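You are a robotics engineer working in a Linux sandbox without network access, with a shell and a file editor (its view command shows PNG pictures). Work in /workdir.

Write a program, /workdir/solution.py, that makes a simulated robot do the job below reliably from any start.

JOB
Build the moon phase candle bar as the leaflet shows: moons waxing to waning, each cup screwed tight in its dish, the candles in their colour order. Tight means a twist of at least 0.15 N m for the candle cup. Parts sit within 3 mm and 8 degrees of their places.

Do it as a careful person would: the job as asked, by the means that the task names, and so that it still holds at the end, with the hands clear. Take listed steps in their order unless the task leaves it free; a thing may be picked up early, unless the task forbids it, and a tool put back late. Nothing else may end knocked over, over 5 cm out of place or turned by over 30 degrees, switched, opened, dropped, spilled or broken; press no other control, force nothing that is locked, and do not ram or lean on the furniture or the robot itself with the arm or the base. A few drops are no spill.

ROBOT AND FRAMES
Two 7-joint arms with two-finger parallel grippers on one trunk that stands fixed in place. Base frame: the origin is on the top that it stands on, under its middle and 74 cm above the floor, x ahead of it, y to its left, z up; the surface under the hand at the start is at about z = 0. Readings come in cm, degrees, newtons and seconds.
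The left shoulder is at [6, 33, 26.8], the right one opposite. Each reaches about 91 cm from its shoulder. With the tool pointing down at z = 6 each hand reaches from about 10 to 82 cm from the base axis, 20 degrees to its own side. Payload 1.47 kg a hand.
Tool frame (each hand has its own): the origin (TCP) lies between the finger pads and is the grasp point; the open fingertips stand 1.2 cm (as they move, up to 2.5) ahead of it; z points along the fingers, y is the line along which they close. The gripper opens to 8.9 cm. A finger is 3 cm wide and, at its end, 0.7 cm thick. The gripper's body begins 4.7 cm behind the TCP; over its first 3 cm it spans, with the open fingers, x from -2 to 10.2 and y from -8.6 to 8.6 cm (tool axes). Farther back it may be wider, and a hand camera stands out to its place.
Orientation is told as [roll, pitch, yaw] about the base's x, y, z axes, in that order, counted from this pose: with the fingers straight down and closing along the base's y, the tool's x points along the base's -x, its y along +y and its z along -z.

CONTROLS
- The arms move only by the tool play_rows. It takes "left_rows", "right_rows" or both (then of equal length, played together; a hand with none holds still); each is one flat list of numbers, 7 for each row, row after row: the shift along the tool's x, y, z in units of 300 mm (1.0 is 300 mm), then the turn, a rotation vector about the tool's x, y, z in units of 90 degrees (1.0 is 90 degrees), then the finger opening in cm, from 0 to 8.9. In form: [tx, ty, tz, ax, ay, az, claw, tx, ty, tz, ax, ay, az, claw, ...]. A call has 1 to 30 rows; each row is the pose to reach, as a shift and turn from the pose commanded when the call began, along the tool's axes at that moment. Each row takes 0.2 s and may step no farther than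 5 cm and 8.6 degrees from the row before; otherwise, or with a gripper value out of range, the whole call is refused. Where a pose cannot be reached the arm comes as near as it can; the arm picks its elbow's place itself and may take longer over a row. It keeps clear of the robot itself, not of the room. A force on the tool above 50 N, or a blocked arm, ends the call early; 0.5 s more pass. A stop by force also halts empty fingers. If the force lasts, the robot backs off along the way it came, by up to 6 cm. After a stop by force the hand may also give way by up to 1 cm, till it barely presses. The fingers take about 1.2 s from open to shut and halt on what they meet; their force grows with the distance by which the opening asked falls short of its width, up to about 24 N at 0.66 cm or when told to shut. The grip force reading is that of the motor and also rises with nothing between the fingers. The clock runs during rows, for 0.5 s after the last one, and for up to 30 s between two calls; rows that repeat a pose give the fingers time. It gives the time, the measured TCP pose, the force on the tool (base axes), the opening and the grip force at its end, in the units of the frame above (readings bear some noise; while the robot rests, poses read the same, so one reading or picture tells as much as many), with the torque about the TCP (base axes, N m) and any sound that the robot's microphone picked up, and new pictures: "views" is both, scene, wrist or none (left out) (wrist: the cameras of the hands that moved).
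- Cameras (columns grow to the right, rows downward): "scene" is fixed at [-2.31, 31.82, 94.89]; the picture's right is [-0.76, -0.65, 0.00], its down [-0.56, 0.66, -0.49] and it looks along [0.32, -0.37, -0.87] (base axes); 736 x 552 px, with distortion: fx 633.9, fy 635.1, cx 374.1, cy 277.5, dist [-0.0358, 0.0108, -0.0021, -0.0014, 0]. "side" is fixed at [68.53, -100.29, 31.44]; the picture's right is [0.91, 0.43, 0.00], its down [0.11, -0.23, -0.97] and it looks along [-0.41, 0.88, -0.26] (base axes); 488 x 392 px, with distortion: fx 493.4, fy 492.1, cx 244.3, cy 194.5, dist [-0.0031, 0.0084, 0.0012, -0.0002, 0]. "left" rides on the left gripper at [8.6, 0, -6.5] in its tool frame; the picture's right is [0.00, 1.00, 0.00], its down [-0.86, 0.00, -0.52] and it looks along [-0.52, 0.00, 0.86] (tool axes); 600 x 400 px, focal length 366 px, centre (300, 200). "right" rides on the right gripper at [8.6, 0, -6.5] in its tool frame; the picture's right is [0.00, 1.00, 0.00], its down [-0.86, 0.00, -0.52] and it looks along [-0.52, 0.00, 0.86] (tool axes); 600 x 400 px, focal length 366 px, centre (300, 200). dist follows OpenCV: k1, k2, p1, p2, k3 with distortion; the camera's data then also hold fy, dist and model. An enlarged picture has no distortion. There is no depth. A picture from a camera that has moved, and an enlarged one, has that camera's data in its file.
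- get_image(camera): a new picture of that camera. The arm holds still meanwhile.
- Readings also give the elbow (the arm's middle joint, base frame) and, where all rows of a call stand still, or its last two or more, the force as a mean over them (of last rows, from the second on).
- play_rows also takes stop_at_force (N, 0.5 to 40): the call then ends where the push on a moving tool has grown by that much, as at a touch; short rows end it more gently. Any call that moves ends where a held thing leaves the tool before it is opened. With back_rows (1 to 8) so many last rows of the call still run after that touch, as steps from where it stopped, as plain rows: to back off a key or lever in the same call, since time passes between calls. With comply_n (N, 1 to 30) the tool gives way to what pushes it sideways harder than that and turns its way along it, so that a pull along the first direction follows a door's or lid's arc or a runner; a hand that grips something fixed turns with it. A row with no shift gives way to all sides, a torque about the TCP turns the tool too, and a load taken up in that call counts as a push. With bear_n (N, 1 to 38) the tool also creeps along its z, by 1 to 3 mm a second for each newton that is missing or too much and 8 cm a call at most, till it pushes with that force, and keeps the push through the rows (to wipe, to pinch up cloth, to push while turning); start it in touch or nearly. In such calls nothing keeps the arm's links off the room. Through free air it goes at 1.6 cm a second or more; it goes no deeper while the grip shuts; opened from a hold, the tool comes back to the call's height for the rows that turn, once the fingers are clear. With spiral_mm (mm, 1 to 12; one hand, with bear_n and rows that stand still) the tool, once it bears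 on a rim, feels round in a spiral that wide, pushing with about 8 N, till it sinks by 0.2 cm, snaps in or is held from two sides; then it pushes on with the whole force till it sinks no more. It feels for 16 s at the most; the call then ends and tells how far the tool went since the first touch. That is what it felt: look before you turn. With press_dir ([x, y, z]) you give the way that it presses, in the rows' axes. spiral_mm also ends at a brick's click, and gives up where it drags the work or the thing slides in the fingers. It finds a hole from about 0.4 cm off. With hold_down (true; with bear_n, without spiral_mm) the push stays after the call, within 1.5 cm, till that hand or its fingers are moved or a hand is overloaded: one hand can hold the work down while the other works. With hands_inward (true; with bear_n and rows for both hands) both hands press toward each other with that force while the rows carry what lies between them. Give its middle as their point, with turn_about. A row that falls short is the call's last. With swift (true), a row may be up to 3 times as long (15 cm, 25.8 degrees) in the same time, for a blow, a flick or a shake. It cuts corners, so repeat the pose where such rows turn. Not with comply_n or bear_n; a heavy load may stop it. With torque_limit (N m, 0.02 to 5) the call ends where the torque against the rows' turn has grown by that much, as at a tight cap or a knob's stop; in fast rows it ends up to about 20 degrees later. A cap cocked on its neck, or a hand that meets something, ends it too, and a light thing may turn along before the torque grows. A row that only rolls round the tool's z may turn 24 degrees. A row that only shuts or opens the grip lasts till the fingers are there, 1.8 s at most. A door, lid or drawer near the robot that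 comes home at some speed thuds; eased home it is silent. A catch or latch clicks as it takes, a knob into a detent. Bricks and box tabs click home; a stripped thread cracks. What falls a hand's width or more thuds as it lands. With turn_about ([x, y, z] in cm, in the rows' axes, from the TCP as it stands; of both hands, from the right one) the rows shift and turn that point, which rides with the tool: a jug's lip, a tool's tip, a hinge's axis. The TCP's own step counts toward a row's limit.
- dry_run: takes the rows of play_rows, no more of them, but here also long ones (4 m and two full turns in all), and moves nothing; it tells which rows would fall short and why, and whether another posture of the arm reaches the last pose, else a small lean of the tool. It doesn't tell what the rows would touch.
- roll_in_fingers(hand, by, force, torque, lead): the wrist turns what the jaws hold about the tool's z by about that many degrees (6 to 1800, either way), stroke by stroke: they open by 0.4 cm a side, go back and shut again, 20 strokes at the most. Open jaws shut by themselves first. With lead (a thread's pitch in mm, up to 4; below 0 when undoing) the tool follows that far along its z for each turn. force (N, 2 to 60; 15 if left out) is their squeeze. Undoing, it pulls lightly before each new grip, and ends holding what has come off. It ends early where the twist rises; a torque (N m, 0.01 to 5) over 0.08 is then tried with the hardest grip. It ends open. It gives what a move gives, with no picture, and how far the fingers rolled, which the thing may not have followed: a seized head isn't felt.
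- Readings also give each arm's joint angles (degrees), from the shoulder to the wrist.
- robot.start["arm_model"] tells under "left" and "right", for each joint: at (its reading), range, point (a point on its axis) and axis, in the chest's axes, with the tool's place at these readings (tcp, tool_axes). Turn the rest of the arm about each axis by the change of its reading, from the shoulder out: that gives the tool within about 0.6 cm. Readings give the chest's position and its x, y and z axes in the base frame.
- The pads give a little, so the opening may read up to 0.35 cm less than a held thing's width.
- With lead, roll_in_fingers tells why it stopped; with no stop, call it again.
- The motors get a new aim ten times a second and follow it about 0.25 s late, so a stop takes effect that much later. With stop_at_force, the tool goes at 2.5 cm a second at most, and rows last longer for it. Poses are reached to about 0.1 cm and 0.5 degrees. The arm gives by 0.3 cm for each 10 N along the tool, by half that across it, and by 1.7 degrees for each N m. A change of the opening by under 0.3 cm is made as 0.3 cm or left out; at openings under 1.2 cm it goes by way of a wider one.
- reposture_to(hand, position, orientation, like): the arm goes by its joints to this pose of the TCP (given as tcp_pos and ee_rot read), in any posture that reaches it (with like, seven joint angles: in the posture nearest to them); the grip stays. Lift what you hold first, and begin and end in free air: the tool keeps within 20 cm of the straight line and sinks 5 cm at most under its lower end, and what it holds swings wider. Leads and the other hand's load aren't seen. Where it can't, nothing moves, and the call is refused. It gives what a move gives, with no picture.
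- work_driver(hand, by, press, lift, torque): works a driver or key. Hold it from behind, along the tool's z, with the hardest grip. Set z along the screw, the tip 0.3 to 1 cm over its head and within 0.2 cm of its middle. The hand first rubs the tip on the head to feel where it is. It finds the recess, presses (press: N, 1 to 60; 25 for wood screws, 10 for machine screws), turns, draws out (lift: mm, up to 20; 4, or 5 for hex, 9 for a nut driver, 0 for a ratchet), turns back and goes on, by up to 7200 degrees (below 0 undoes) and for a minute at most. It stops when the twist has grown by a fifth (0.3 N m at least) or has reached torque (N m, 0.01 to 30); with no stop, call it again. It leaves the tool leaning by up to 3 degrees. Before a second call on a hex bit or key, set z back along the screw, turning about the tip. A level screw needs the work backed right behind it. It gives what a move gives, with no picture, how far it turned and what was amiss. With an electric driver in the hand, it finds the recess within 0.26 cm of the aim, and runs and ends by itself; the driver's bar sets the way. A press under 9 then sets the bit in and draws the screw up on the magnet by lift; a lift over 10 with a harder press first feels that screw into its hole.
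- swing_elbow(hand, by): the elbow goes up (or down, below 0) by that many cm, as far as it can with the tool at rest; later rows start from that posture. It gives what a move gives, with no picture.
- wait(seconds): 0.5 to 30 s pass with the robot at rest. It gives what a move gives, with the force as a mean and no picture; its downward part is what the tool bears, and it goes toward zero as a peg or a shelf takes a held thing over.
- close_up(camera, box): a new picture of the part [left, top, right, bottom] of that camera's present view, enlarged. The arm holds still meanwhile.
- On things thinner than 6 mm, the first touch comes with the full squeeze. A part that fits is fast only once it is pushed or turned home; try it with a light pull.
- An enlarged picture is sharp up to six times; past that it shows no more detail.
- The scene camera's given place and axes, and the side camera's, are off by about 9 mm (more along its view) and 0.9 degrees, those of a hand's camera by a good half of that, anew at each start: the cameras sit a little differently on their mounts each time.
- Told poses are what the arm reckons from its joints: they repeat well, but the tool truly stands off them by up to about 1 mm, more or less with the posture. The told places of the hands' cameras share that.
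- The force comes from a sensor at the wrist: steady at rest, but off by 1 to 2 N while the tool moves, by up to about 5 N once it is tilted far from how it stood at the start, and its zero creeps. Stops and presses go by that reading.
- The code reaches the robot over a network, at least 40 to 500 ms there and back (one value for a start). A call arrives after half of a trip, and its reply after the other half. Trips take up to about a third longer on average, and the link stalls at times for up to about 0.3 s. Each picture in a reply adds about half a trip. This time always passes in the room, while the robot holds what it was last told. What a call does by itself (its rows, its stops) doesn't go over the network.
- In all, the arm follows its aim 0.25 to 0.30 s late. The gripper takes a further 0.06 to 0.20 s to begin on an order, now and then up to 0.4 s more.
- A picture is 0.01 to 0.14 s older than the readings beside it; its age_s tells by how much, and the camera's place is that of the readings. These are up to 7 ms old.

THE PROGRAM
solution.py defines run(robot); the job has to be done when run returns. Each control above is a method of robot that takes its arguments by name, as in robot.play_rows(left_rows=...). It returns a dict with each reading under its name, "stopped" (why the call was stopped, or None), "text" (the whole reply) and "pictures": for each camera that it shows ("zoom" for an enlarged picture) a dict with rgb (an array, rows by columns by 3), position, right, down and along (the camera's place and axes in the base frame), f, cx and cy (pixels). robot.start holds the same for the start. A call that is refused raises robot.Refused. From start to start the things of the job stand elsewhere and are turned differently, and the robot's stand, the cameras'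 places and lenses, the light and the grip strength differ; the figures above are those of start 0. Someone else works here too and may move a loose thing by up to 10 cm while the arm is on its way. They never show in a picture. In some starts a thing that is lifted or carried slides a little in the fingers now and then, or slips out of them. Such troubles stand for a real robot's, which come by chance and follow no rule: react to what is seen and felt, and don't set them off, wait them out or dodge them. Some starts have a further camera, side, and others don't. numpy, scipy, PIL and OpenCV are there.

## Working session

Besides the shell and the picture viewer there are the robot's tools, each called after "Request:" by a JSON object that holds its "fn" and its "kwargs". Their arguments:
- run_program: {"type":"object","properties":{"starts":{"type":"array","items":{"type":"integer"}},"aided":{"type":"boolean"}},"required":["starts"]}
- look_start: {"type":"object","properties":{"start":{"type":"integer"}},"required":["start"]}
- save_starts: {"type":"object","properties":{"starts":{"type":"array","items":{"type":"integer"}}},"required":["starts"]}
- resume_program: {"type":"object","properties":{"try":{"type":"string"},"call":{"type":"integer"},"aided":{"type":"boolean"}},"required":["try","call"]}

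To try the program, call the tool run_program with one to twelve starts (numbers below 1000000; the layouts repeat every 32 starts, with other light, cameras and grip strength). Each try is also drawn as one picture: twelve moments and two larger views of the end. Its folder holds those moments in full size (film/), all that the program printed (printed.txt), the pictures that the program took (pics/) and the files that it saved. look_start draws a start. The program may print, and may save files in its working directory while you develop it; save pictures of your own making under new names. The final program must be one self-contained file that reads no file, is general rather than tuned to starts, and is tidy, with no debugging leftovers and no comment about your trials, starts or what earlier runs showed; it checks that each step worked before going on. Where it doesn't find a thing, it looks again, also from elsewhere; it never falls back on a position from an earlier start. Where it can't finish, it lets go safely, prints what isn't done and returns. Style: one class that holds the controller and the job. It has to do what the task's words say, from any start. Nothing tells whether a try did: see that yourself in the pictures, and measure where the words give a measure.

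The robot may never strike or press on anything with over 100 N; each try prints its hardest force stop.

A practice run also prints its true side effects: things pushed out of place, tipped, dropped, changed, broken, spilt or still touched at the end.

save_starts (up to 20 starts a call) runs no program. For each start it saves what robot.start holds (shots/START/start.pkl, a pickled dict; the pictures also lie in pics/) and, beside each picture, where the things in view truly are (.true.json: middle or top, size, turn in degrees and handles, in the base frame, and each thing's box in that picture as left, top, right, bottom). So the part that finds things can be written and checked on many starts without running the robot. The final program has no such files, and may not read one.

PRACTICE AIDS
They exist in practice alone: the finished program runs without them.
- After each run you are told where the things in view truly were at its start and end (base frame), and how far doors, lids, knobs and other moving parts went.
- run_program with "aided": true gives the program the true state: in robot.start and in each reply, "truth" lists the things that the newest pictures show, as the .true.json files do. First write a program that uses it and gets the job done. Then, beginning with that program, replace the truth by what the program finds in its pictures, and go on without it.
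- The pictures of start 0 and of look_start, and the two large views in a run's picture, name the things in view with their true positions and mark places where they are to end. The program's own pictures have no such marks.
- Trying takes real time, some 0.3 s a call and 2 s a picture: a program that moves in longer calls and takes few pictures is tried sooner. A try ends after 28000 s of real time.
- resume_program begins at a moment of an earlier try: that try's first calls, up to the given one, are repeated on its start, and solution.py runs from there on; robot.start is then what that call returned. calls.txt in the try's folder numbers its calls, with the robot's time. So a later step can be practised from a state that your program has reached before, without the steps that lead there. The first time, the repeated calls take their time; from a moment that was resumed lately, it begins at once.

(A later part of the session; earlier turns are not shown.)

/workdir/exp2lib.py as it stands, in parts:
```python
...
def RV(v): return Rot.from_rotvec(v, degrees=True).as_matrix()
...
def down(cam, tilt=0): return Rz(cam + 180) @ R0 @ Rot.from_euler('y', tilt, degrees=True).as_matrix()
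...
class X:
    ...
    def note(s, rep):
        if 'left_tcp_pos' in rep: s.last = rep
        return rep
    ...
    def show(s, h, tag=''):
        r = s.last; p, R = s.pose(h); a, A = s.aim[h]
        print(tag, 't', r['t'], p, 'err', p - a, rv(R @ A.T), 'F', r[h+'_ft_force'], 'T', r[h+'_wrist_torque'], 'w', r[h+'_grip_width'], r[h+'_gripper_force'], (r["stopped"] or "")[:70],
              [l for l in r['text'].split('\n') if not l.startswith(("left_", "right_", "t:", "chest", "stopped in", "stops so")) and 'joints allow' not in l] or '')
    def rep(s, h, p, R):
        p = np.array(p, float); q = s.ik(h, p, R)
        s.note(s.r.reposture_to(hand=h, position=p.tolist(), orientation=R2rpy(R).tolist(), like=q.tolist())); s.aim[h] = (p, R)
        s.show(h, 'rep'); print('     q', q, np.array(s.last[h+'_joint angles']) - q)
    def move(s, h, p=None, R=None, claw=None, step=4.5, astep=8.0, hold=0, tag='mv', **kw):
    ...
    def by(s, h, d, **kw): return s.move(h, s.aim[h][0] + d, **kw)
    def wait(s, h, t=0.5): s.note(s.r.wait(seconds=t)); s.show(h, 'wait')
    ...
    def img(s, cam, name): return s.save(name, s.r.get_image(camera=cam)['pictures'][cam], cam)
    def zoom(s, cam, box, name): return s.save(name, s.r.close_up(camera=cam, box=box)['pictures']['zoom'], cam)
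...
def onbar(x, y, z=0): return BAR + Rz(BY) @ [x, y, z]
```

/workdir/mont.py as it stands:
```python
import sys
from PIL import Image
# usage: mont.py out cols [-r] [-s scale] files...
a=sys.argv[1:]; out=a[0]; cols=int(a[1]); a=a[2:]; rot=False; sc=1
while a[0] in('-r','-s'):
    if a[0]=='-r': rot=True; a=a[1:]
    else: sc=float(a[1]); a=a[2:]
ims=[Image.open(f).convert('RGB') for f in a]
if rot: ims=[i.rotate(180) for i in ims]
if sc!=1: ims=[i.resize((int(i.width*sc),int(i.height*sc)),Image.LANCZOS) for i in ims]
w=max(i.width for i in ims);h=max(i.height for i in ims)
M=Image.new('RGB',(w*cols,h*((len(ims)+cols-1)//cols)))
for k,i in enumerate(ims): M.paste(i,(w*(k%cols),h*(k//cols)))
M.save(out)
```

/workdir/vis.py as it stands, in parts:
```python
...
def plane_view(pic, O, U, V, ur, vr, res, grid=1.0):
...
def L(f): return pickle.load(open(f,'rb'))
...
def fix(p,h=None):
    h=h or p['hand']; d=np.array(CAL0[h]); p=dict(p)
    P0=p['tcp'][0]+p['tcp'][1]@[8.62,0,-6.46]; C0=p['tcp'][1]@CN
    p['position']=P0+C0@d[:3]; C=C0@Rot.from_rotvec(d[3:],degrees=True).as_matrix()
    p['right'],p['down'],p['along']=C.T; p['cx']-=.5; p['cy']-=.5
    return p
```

Request:
{"fn": "run_program", "kwargs": {"starts": [0]}}

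```text
start 0: the program ran to its end; ended at 75 s after 52 calls; force stops 0; side effects: none; picture: runs/010_start0/film.png
truly, at the start (base frame, cm): candle bar middle [26.5, -11.5, 1.7], turned -88.0 degrees; crescent moon middle [39.4, 4.6, 4.1], turned -85.0 degrees; half moon middle [38.5, -46.5, 4.1], turned 90.0 degrees; gibbous moon middle [38.5, 15.8, 4.1], turned -85.0 degrees; full moon middle [38.9, 10.7, 4.1], turned -85.0 degrees; gibbous moon middle [38.5, -40.6, 4.1], turned -90.0 degrees; half moon middle [39.8, 0.1, 4.1], turned 95.0 degrees; crescent moon middle [38.5, -33.6, 4.1], turned -90.0 degrees; drip dish middle [38.8, 28.7, 0.6], turned -113.0 degrees; drip dish middle [11.7, -20.6, 0.6], turned -16.0 degrees; drip dish middle [46.4, -43.7, 0.6], turned 52.0 degrees; drip dish middle [32.5, -60.0, 0.6], turned 168.0 degrees; chime candle middle [39.8, -18.8, 5.6], turned -92.0 degrees; chime candle middle [40.0, -13.6, 5.6], turned -92.0 degrees; chime candle middle [39.5, -24.0, 5.6], turned -92.0 degrees; chime candle middle [40.2, -8.4, 5.6], turned -92.0 degrees
truly, at the end (base frame, cm): candle bar middle [26.5, -11.5, 1.7], turned -88.0 degrees; crescent moon middle [39.4, 4.6, 4.1], turned -85.0 degrees; half moon middle [38.5, -46.5, 4.1], turned 90.0 degrees; gibbous moon middle [38.5, 15.8, 4.1], turned -85.0 degrees; full moon middle [38.9, 10.7, 4.1], turned -85.0 degrees; gibbous moon middle [38.5, -40.6, 4.1], turned -90.0 degrees; half moon middle [39.8, 0.1, 4.1], turned 95.0 degrees; crescent moon middle [38.5, -33.6, 4.1], turned -90.0 degrees; drip dish middle [38.8, 28.7, 0.6], turned -113.0 degrees; drip dish middle [11.7, -20.6, 0.6], turned -16.0 degrees; drip dish middle [46.4, -43.7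, 0.6], turned 52.0 degrees; drip dish middle [32.5, -60.0, 0.6], turned 168.0 degrees; chime candle middle [39.8, -18.8, 5.6], turned -92.0 degrees; chime candle middle [40.0, -13.6, 5.6], turned -92.0 degrees; chime candle middle [39.5, -24.0, 5.6], turned -92.0 degrees; chime candle middle [40.2, -8.4, 5.6], turned -92.0 degrees
 [0.1, 0.0, -0.2] T [0.0, 0.03, 0.0] w 4.4 0.2  
     q [ 59.2  -14.58   0.   151.26  -0.01  43.32  61.13] [-2.6   0.08  2.8  -0.06  0.91  0.08 -0.53]
dish t 28.0 [23.64  3.41  4.55] err [ 0.01 -0.    0.62] [ 0.    0.   -0.02] F [-0.1, -0.3, 0.9] T [0.04, 0.03, 0.0] w 4.4 0.0 stopped in row 1 (left hand): the force on the tool changed by as much 
wait t 29.3 [23.64  3.41  4.56] err [0.   0.   0.01] [0. 0. 0.] F [-0.1, -0.2, 0.6] T [0.03, 0.03, 0.01] w 4.4 0.0  
rep t 35.2 [48.71 -0.01 15.93] err [ 0.01 -0.01 -0.07] [0.25 0.16 0.  ] F [-0.2, 0.1, -0.2] T [-0.01, -0.03, 0.01] w 6.48 0.2  
     q [ 37.69  17.02  -0.   106.77  -0.01  56.21 -20.3 ] [ 0.51  0.18 -0.5  -0.27  0.01  0.29  0.  ]
shut t 40.7 [48.72 -0.01  2.82] err [ 0.02 -0.01  0.02] [-0.08 -0.05  0.  ] F [0.0, -0.3, 0.1] T [0.02, 0.02, 0.01] w 2.4 23.7  
rep t 45.0 [47.08 30.89 13.98] err [ 0.08 -0.11 -0.02] [ 0.1 -0.1  0.1] F [0.0, 0.1, -0.9] T [-0.01, 0.0, 0.01] w 2.4 23.5  
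     q [  2.79  -4.1    0.   137.17  -0.01  46.94   2.79] [ 0.61  0.1  -0.4  -0.07 -0.19 -0.04  0.41]
lay t 48.4 [47.06 31.01  2.8 ] err [0.06 0.01 0.3 ] [ 0.1 -0.1  0.1] F [0.3, -0.1, 0.1] T [0.01, 0.01, 0.01] w 2.36 23.5 stopped in row 1 (left hand): the force on the tool changed by as much 
rep t 53.4 [48.51 30.99 10.94] err [ 0.03 -0.01  0.02] [-0.08 -0.1   0.06] F [0.8, 0.0, 0.0] T [0.0, 0.11, -0.01] w 4.52 0.1  
     q [ 2.02 28.33  0.   99.03  1.16 87.63  1.61] [ 0.38 -0.13 -0.4   0.07  0.24 -0.03 -0.21]
tilted t 56.0 [48.54 31.    2.86] err [ 0.06  0.   -0.06] [-0.08 -0.1   0.06] F [0.5, -0.1, -0.3] T [0.01, 0.11, 0.0] w 4.52 0.1  
shut t 58.1 [48.54 31.02  2.93] err [0.06 0.02 0.01] [ 0.  -0.1  0. ] F [0.6, 0.4, 0.1] T [-0.01, 0.1, 0.01] w 2.36 23.7  
rep t 64.1 [45.36 31.02 10.98] err [ 0.03  0.02 -0.05] [-0.17 -0.   -0.05] F [0.1, 0.1, -0.7] T [-0.02, 0.04, -0.01] w 2.36 23.5  
     q [  7.13  13.9    0.   174.38   6.54 -63.22   1.13] [-2.03  0.2   1.8  -0.08 -0.14 -0.18 -0.33]
stand t 66.6 [45.39 31.02  3.22] err [0.06 0.02 0.59] [-0.11 -0.   -0.06] F [-0.2, 0.5, 1.1] T [-0.01, 0.02, 0.03] w 2.36 23.0 stopped in row 1 (left hand): the force on the tool changed by as much 
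wait t 67.8 [45.39 31.01  3.22] err [ 0.   -0.01  0.  ] [0. 0. 0.] F [-0.1, 0.4, 0.6] T [0.0, 0.03, 0.03] w 2.36 23.5  
rep t 73.9 [42.   31.   11.98] err [ 0.    0.   -0.02] [ 0.1 -0.  -0.1] F [0.3, -0.2, -0.2] T [0.03, 0.03, 0.0] w 4.52 0.0  
     q [  3.17 -11.09   0.   148.33  -0.01  42.76   3.18] [ 0.53  0.09 -0.4  -0.03 -0.29 -0.06  0.22]
```

```bash
cd /workdir; r=$(ls -d runs/* | tail -1); tail -1 $r/calls.txt;  cut -c1-170 $r/printed.txt | grep -v ' q ' | head -9; python3 mont.py tmp/m.png 4 -s 0.66 $r/[ab]*.png
```

```text
52 74.5 s close_up
rep t 3.5 [ 25.01 -60.02  29.98] err [ 0.01 -0.02 -0.02] [ 0.27 -0.17 -0.  ] F [0.3, 0.0, -0.2] T [0.0, 0.04, -0.01] w 8.87 0.1  
rep t 7.8 [38.77 28.71 13.97] err [-0.03  0.01 -0.03] [-0.1  0.2  0. ] F [0.2, -0.1, 0.1] T [0.01, 0.04, 0.0] w 8.87 0.1  
table t 18.4 [30.4  29.08  2.03] err [ 0.   -0.02  0.03] [-0.1  0.2 -0.1] F [0.5, -0.1, 0.2] T [0.02, 0.07, 0.02] w 6.48 0.1  
shut t 20.9 [30.38 29.08  2.41] err [-0.02 -0.02  0.03] [-0.1  0.2 -0.1] F [0.0, -0.1, -0.2] T [0.02, 0.0, 0.0] w 4.4 0.0  
rep t 25.1 [23.59  3.34 12.21] err [-0.04 -0.07  0.01] [ 0.1   0.   -0.02] F [0.1, 0.0, -0.2] T [0.0, 0.03, 0.0] w 4.4 0.2  
dish t 28.0 [23.64  3.41  4.55] err [ 0.01 -0.    0.62] [ 0.    0.   -0.02] F [-0.1, -0.3, 0.9] T [0.04, 0.03, 0.0] w 4.4 0.0 stopped in row 1 (left hand): the force on t
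wait t 29.3 [23.64  3.41  4.56] err [0.   0.   0.01] [0. 0. 0.] F [-0.1, -0.2, 0.6] T [0.03, 0.03, 0.01] w 4.4 0.0  
rep t 35.2 [48.71 -0.01 15.93] err [ 0.01 -0.01 -0.07] [0.25 0.16 0.  ] F [-0.2, 0.1, -0.2] T [-0.01, -0.03, 0.01] w 6.48 0.2  
shut t 40.7 [48.72 -0.01  2.82] err [ 0.02 -0.01  0.02] [-0.08 -0.05  0.  ] F [0.0, -0.3, 0.1] T [0.02, 0.02, 0.01] w 2.4 23.7  
```

View /workdir/tmp/m.png

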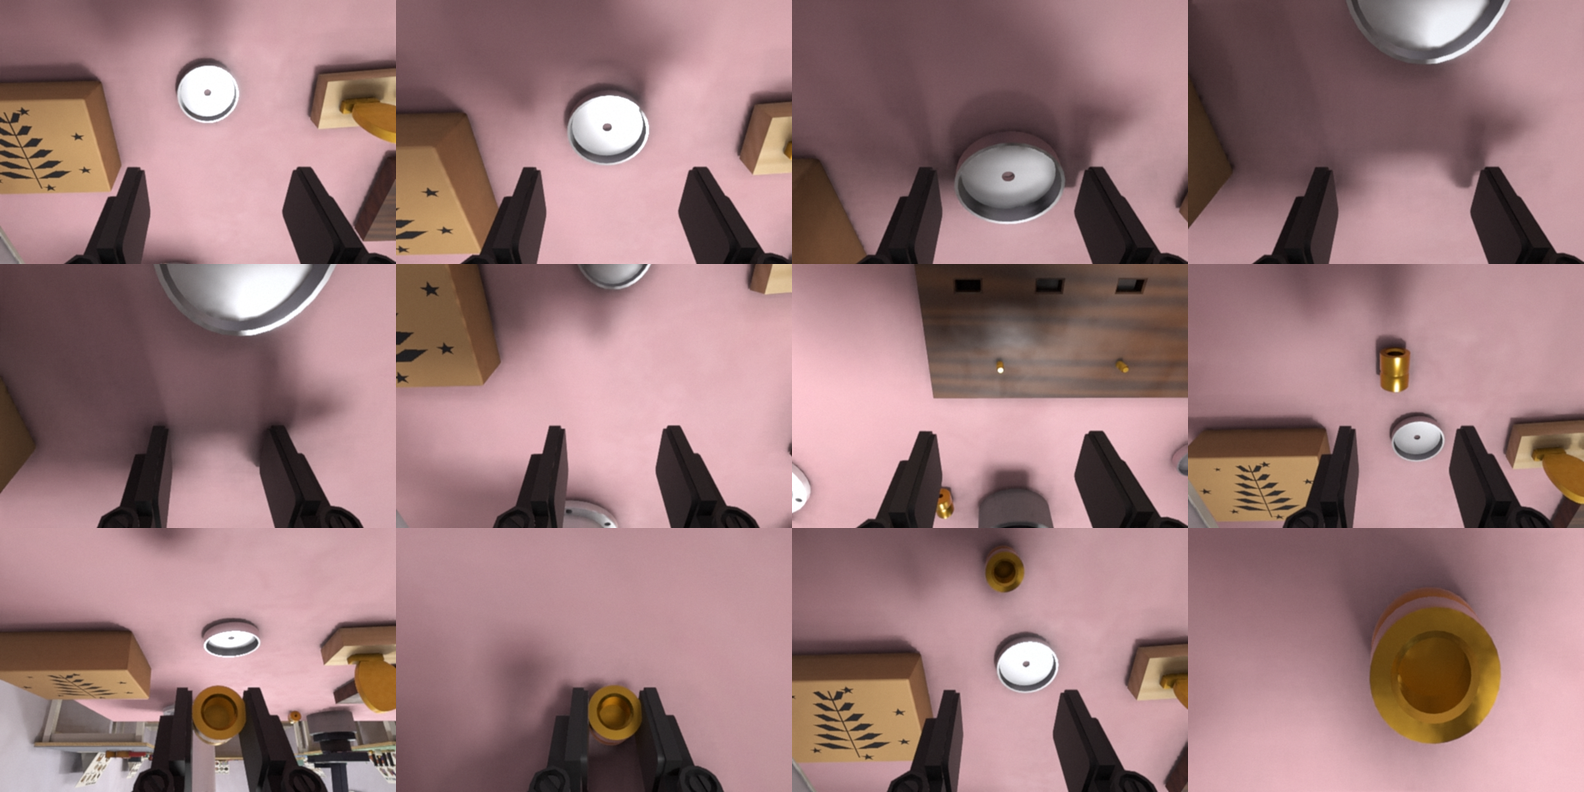

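```bash
cd /workdir; python3 - <<'EOF'
from vis import *
p=fix(L('runs/010_start0/b1.pkl'))
cv2.imwrite('tmp/m.png',plane_view(p,[47,31,3.1],[0,-1,0],[1,0,0],(-2,2),(-2,2),0.008,0.5))
st=L('shots/0/start.pkl'); open('model0.py','w').write('MODEL=%r\n'%st['arm_model'])
EOF
cat exp2lib.py model0.py > solution.py; cat >> solution.py <<'EOF'
def run(robot):
    print(list(robot.start.keys()))
    if 'left_tcp_pos' not in robot.start: robot.start = robot.wait(seconds=0.5)
    x = X(robot); h = 'left'; x.model = MODEL
    d = np.array([38.8, 28.7, 0]); s = onbar(-15, -2.6)
    x.rep(h, d + 10*UP, down(0)); x.move(h, claw=6.5, tag='')
    x.move(h, d + 2.45*UP, tag=''); x.move(h, claw=4.4, tag='shut'); x.img(h, 'a1')
    x.by(h, [0, 0, 10], tag=''); x.img(h, 'a2')
    x.rep(h, s + 10*UP, down(BY + 90)); x.move(h, s + 4.2*UP, tag=''); x.img(h, 'a3')
    x.move(h, s + 2.0*UP, stop_at_force=3, tag='dish'); x.wait(h)
    x.move(h, claw=6.5, tag=''); x.img(h, 'a4'); x.by(h, [0, 0, 10], tag='')
EOF
```

```text
(no output)
```

Request:
{"fn": "resume_program", "kwargs": {"try": "010_start0", "call": 52}}

```text
start 0: the program ran to its end; ended at 92 s after 15 calls; force stops 0; side effects: none; picture: runs/011_start0/film.png
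truly, at the start (base frame, cm): candle bar middle [26.5, -11.5, 1.7], turned -88.0 degrees; crescent moon middle [39.4, 4.6, 4.1], turned -85.0 degrees; half moon middle [38.5, -46.5, 4.1], turned 90.0 degrees; gibbous moon middle [38.5, 15.8, 4.1], turned -85.0 degrees; full moon middle [38.9, 10.7, 4.1], turned -85.0 degrees; gibbous moon middle [38.5, -40.6, 4.1], turned -90.0 degrees; half moon middle [39.8, 0.1, 4.1], turned 95.0 degrees; crescent moon middle [38.5, -33.6, 4.1], turned -90.0 degrees; drip dish middle [38.8, 28.7, 0.6], turned -113.0 degrees; drip dish middle [11.7, -20.6, 0.6], turned -16.0 degrees; drip dish middle [46.4, -43.7, 0.6], turned 52.0 degrees; drip dish middle [32.5, -60.0, 0.6], turned 168.0 degrees; chime candle middle [39.8, -18.8, 5.6], turned -92.0 degrees; chime candle middle [40.0, -13.6, 5.6], turned -92.0 degrees; chime candle middle [39.5, -24.0, 5.6], turned -92.0 degrees; chime candle middle [40.2, -8.4, 5.6], turned -92.0 degrees
truly, at the end (base frame, cm): candle bar middle [26.5, -11.5, 1.7], turned -88.0 degrees; crescent moon middle [39.4, 4.6, 4.1], turned -85.0 degrees; half moon middle [38.5, -46.5, 4.1], turned 90.0 degrees; gibbous moon middle [38.5, 15.8, 4.1], turned -85.0 degrees; full moon middle [38.9, 10.7, 4.1], turned -85.0 degrees; gibbous moon middle [38.5, -40.6, 4.1], turned -90.0 degrees; half moon middle [39.8, 0.1, 4.1], turned 95.0 degrees; crescent moon middle [38.5, -33.6, 4.1], turned -90.0 degrees; drip dish middle [23.6, 3.4, 2.8], turned -109.0 degrees; drip dish middle [11.7, -20.6, 0.6], turned -16.0 degrees; drip dish middle [46.4, -43.7, 0.6], turned 52.0 degrees; drip dish middle [32.5, -60.0, 0.6], turned 168.0 degrees; chime candle middle [39.8, -18.8, 5.6], turned -92.0 degrees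; chime candle middle [40.0, -13.6, 5.6], turned -92.0 degrees; chime candle middle [39.5, -24.0, 5.6], turned -92.0 degrees; chime candle middle [40.2, -8.4, 5.6], turned -92.0 degrees
['stopped', 'text', 't', 'left_tcp_pos', 'left_ee_rot', 'left_ft_force', 'left_wrist_torque', 'left_grip_width', 'left_gripper_force', 'left_joint angles', 'left_elbow', 'right_tcp_pos', 'right_ee_rot', 'right_ft_force', 'right_wrist_torque', 'right_grip_width', 'right_gripper_force', 'right_joint angles', 'right_elbow', 'chest position', 'chest axes', '3.33 times; it has an f, cx and cy of its own', 'pictures', 'arm_model']
rep t 75.8 [38.83 28.63  9.97] err [ 0.03 -0.07 -0.03] [ 0.2 -0.  -0.1] F [0.2, 0.0, 0.2] T [0.01, 0.04, 0.0] w 4.52 0.1  
     q [  7.46 -14.07   0.   155.23  -0.01  38.84   7.46] [-1.86  0.07  2.1  -0.03  0.51 -0.04 -0.26]
shut t 80.3 [38.82 28.75  2.45] err [0.02 0.05 0.  ] [ 0.2 -0.  -0.1] F [0.1, 0.0, 0.3] T [-0.01, 0.02, 0.0] w 5.17 23.9  
rep t 84.4 [23.59  3.38 12.19] err [-0.04 -0.03 -0.01] [ 0.2  -0.09  0.08] F [0.3, -0.1, -0.1] T [0.0, 0.06, 0.0] w 5.17 23.2  
     q [ 59.2  -14.58   0.   151.26  -0.01  43.32  61.13] [-2.5   0.08  2.7  -0.16  0.71  0.08 -0.33]
dish t 87.4 [23.68  3.4   5.72] err [ 0.05 -0.01  1.52] [ 0.2  -0.09  0.08] F [0.3, -0.3, -0.2] T [0.05, 0.05, 0.0] w 5.17 23.4 stopped in row 1 (left hand): the force on the tool changed by as much 
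wait t 88.6 [23.68  3.39  5.73] err [ 0.   -0.01  0.01] [0. 0. 0.] F [0.3, -0.1, -0.3] T [0.02, 0.05, 0.01] w 5.17 23.5
```

```bash
cd /workdir; r=$(ls -d runs/* | tail -1); tail -1 $r/calls.txt; cp tmp/m.png tmp/m1.png; python3 mont.py tmp/m.png 3 -s 0.8 tmp/m1.png $r/[ab]*.png
```

```text
67 91.8 s play_rows
```

View /workdir/tmp/m.png

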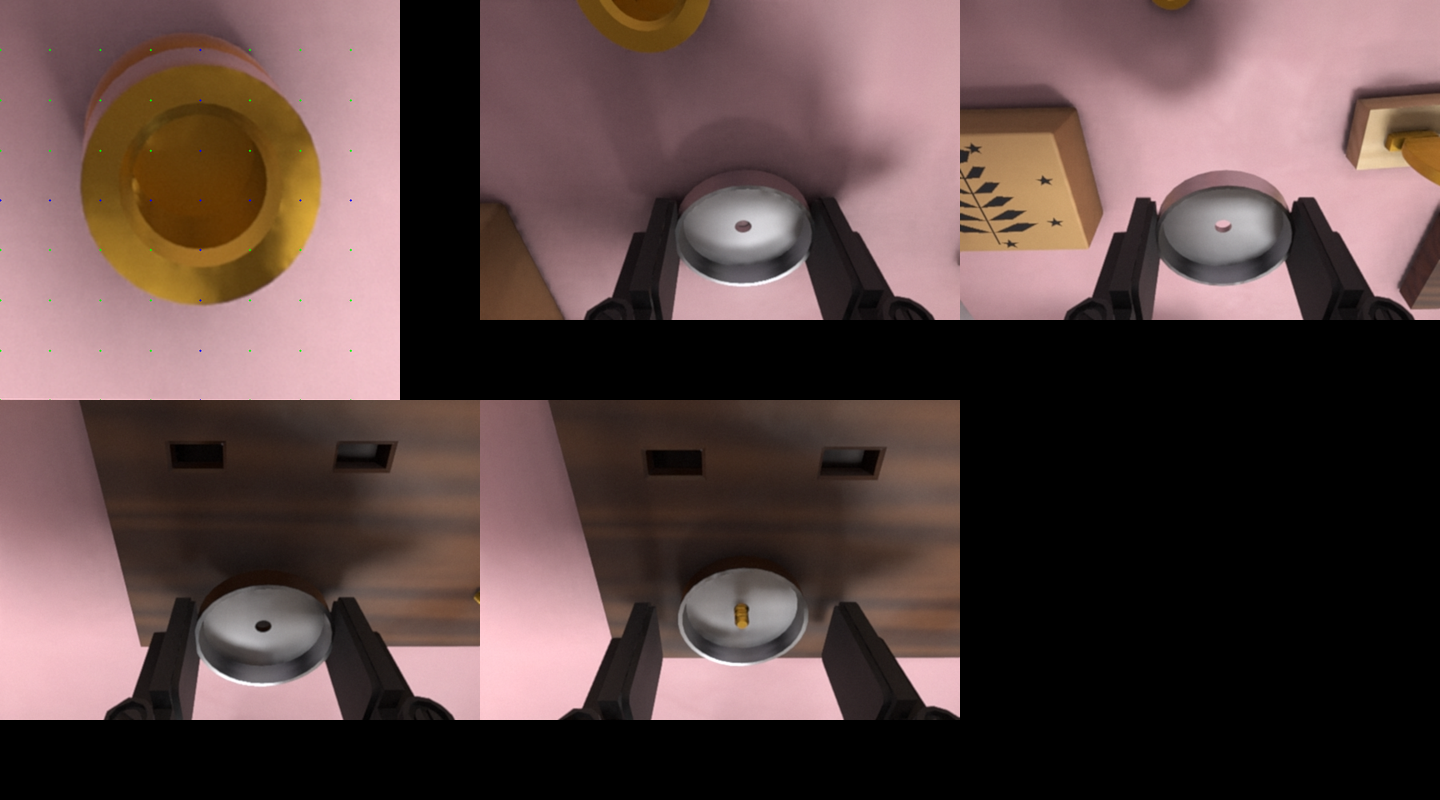

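```bash
cd /workdir; cat exp2lib.py > solution.py; cat >> solution.py <<'EOF'
def run(robot):
    x = X(robot); h = 'left'
    c = np.array([47.15, 31.0, 0]); s = onbar(-15, -2.6)
    x.rep(h, c + 12*UP, down(0)); x.move(h, claw=4.5, tag='')
    x.move(h, c + 3.95*UP, tag=''); x.move(h, claw=0, tag='shut'); x.img(h, 'a1')
    x.by(h, [0, 0, 10], tag=''); x.img(h, 'a2')
    x.rep(h, s + 12*UP, down(-60)); x.move(h, s + 5.6*UP, tag=''); x.img(h, 'a3')
    x.move(h, s + 4.0*UP, stop_at_force=3, tag='cup')
    x.move(h, hold=4, bear_n=5, spiral_mm=3, tag='spiral')
    for i in range(4):
        p, R = x.aim[h]
        x.move(h, R=R @ RV([0, 0, 30]), bear_n=4, torque_limit=0.2, tag='turn')
    x.zoom('side', [200, 170, 300, 250], 'a4')
    for i in range(4):
        x.note(robot.roll_in_fingers(hand=h, by=360, force=20, torque=0.22, lead=1.0)); x.show(h, 'roll'); print(x.last['left_joint angles'])
        x.zoom('side', [200, 170, 300, 250], 'b%d' % i)
EOF
```

```text
(no output)
```

Request:
{"fn": "resume_program", "kwargs": {"try": "011_start0", "call": 67}}

```text
start 0: the program ran to its end; ended at 229 s after 25 calls; force stops 0; side effects: none; picture: runs/012_start0/film.png
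truly, at the start (base frame, cm): candle bar middle [26.5, -11.5, 1.7], turned -88.0 degrees; crescent moon middle [39.4, 4.6, 4.1], turned -85.0 degrees; half moon middle [38.5, -46.5, 4.1], turned 90.0 degrees; gibbous moon middle [38.5, 15.8, 4.1], turned -85.0 degrees; full moon middle [38.9, 10.7, 4.1], turned -85.0 degrees; gibbous moon middle [38.5, -40.6, 4.1], turned -90.0 degrees; half moon middle [39.8, 0.1, 4.1], turned 95.0 degrees; crescent moon middle [38.5, -33.6, 4.1], turned -90.0 degrees; drip dish middle [38.8, 28.7, 0.6], turned -113.0 degrees; drip dish middle [11.7, -20.6, 0.6], turned -16.0 degrees; drip dish middle [46.4, -43.7, 0.6], turned 52.0 degrees; drip dish middle [32.5, -60.0, 0.6], turned 168.0 degrees; chime candle middle [39.8, -18.8, 5.6], turned -92.0 degrees; chime candle middle [40.0, -13.6, 5.6], turned -92.0 degrees; chime candle middle [39.5, -24.0, 5.6], turned -92.0 degrees; chime candle middle [40.2, -8.4, 5.6], turned -92.0 degrees
truly, at the end (base frame, cm): candle bar middle [26.0, -10.4, 1.7], turned -87.0 degrees; crescent moon middle [39.4, 4.6, 4.1], turned -85.0 degrees; half moon middle [38.5, -46.5, 4.1], turned 90.0 degrees; gibbous moon middle [38.5, 15.8, 4.1], turned -85.0 degrees; full moon middle [38.9, 10.7, 4.1], turned -85.0 degrees; gibbous moon middle [38.5, -40.6, 4.1], turned -90.0 degrees; half moon middle [39.8, 0.1, 4.1], turned 95.0 degrees; crescent moon middle [38.5, -33.6, 4.1], turned -90.0 degrees; drip dish middle [22.9, 4.4, 2.7], turned -108.0 degrees; drip dish middle [11.7, -20.6, 0.6], turned -16.0 degrees; drip dish middle [46.4, -43.7, 0.6], turned 52.0 degrees; drip dish middle [32.5, -60.0, 0.6], turned 168.0 degrees; chime candle middle [39.8, -18.8, 5.6], turned -92.0 degrees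; chime candle middle [40.0, -13.6, 5.6], turned -92.0 degrees; chime candle middle [39.5, -24.0, 5.6], turned -92.0 degrees; chime candle middle [40.2, -8.4, 5.6], turned -92.0 degrees
 0.04, 0.0] w 6.44 0.0  
     q [  2.78  -1.58  -0.   138.18  -0.01  43.41   2.78] [ 3.92 -0.22 -3.9   0.12  0.01 -0.01  0.12]
shut t 99.7 [47.11 30.97  3.96] err [-0.04 -0.03  0.01] [-0.1 -0.   0.1] F [0.4, -0.2, 0.5] T [0.01, 0.05, 0.01] w 2.36 24.5  
rep t 103.9 [23.55  3.4  14.19] err [-0.08 -0.01 -0.01] [-0.04 -0.14  0.  ] F [0.6, -0.2, -0.5] T [0.0, 0.1, -0.01] w 2.36 23.8  
     q [ 59.2  -17.14  -0.   149.72  -0.01  47.42  -0.79] [-0.6  -0.16  0.8   0.18  0.11 -0.12  0.09]
cup t 107.0 [23.59  3.44  6.74] err [-0.04  0.03  0.54] [-0.12 -0.19  0.1 ] F [0.2, -0.3, 0.3] T [0.01, -0.02, 0.02] w 2.36 23.7 stopped in row 1 (left hand): the force on the tool changed by as much 
spiral t 120.8 [22.94  4.22  6.66] err [-0.65  0.78 -0.08] [-0.4  -0.11 -2.2 ] F [1.1, -7.1, 4.7] T [-0.02, 0.07, 0.0] w 2.19 24.2  ['the left tool went since the first touch: [-0.65, 0.81, -0.06]']
turn t 122.4 [23.    4.37  6.65] err [ 0.06  0.15 -0.01] [-0.37  0.21  0.2 ] F [3.1, -4.7, 3.1] T [-0.14, 0.23, 0.02] w 2.19 24.1  
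turn t 124.0 [23.01  4.45  6.64] err [ 0.01  0.08 -0.01] [ 0.23  0.13 -0.  ] F [1.6, -3.2, 4.4] T [-0.13, 0.15, 0.02] w 2.19 24.1  
turn t 125.6 [23.03  4.42  6.64] err [ 0.02 -0.03  0.  ] [ 0.31 -0.25 -0.3 ] F [2.7, -5.3, 3.2] T [-0.1, 0.18, 0.04] w 2.19 24.1  
turn t 127.2 [23.03  4.36  6.63] err [ 0.   -0.06 -0.01] [-0.15  0.01  0.1 ] F [2.1, -4.7, 4.0] T [0.03, 0.0, 0.04] w 2.19 24.2  
roll t 154.4 [22.82  4.44  6.61] err [-0.21  0.08 -0.02] [ 0.39 -0.31 -0.1 ] F [0.3, 0.2, 0.1] T [-0.03, 0.04, -0.01] w 3.49 0.1  ['fingers rolled: 360.0', 'strokes: 3']
[56.4, -8.1, 3.4, 157.0, 0.1, 30.7, -122.5]
roll t 182.6 [22.85  4.44  6.54] err [-0.18  0.08 -0.09] [ 0.08 -0.4  -0.4 ] F [0.1, 0.1, 0.1] T [-0.03, 0.02, -0.01] w 3.49 0.0  ['fingers rolled: 360.0', 'strokes: 3']
[51.9, -8.2, 8.0, 157.3, 1.7, 30.2, -124.0]
roll t 216.0 [22.89  4.46  6.44] err [-0.14  0.1  -0.19] [ -0.8    0.96 117.39] F [0.4, 0.1, 0.3] T [-0.01, 0.05, -0.02] w 3.49 0.1 the twist at the wrist rose to the torque asked for ['fingers rolled: 235.0', 'strokes: 4', 'stopped: the twist at the wrist rose to the torque asked for']
[37.5, -8.7, 23.1, 157.4, 6.5, 29.9, -9.9]
roll t 228.5 [22.9   4.45  6.42] err [-0.13  0.09 -0.21] [ -0.83   1.13 116.79] F [0.3, 0.1, 0.1] T [-0.01, 0.05, -0.01] w 3.49 0.1 the twist at the wrist rose to the torque asked for ['fingers rolled: 0.0', 'strokes: 2', 'stopped: the twist at the wrist rose to the torque asked for']
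[37.5, -8.6, 23.1, 157.4, 6.7, 29.8, -10.7]
```

```bash
cd /workdir; r=$(ls -d runs/* | tail -1); tail -1 $r/calls.txt; head -c 1500 $r/printed.txt; python3 mont.py tmp/m.png 4 -s 0.66 $r/[ab]*.png
```

```text
92 228.8 s close_up
rep t 94.7 [47.1  30.95 12.03] err [-0.05 -0.05  0.03] [-0.1 -0.1  0.1] F [0.2, -0.1, 0.0] T [0.02, 0.04, 0.0] w 6.44 0.0  
     q [  2.78  -1.58  -0.   138.18  -0.01  43.41   2.78] [ 3.92 -0.22 -3.9   0.12  0.01 -0.01  0.12]
shut t 99.7 [47.11 30.97  3.96] err [-0.04 -0.03  0.01] [-0.1 -0.   0.1] F [0.4, -0.2, 0.5] T [0.01, 0.05, 0.01] w 2.36 24.5  
rep t 103.9 [23.55  3.4  14.19] err [-0.08 -0.01 -0.01] [-0.04 -0.14  0.  ] F [0.6, -0.2, -0.5] T [0.0, 0.1, -0.01] w 2.36 23.8  
     q [ 59.2  -17.14  -0.   149.72  -0.01  47.42  -0.79] [-0.6  -0.16  0.8   0.18  0.11 -0.12  0.09]
cup t 107.0 [23.59  3.44  6.74] err [-0.04  0.03  0.54] [-0.12 -0.19  0.1 ] F [0.2, -0.3, 0.3] T [0.01, -0.02, 0.02] w 2.36 23.7 stopped in row 1 (left hand): the force on the tool changed by as much 
spiral t 120.8 [22.94  4.22  6.66] err [-0.65  0.78 -0.08] [-0.4  -0.11 -2.2 ] F [1.1, -7.1, 4.7] T [-0.02, 0.07, 0.0] w 2.19 24.2  ['the left tool went since the first touch: [-0.65, 0.81, -0.06]']
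turn t 122.4 [23.    4.37  6.65] err [ 0.06  0.15 -0.01] [-0.37  0.21  0.2 ] F [3.1, -4.7, 3.1] T [-0.14, 0.23, 0.02] w 2.19 24.1  
turn t 124.0 [23.01  4.45  6.64] err [ 0.01  0.08 -0.01] [ 0.23  0.13 -0.  ] F [1.6, -3.2, 4.4] T [-0.13, 0.15, 0.02] w 2.19 24.1  
turn t 125.6 [23.03  4.42  6.64] err [ 0.02 -0.03  0.  ] [ 0.31 -0.25 -0.3 ] F [2.7, -5.3, 3.2] T [-0.1, 0.18, 0.04] w 2.19 24.1  
turn t 127.2 [23.03  4.36  6.63] err [ 0.   -0.06 -0.01] [-0.15  0.01  0.1 ] F [2.1, -4.7, 4.0] T [0.03, 0.0, 0.04] w 2.
```

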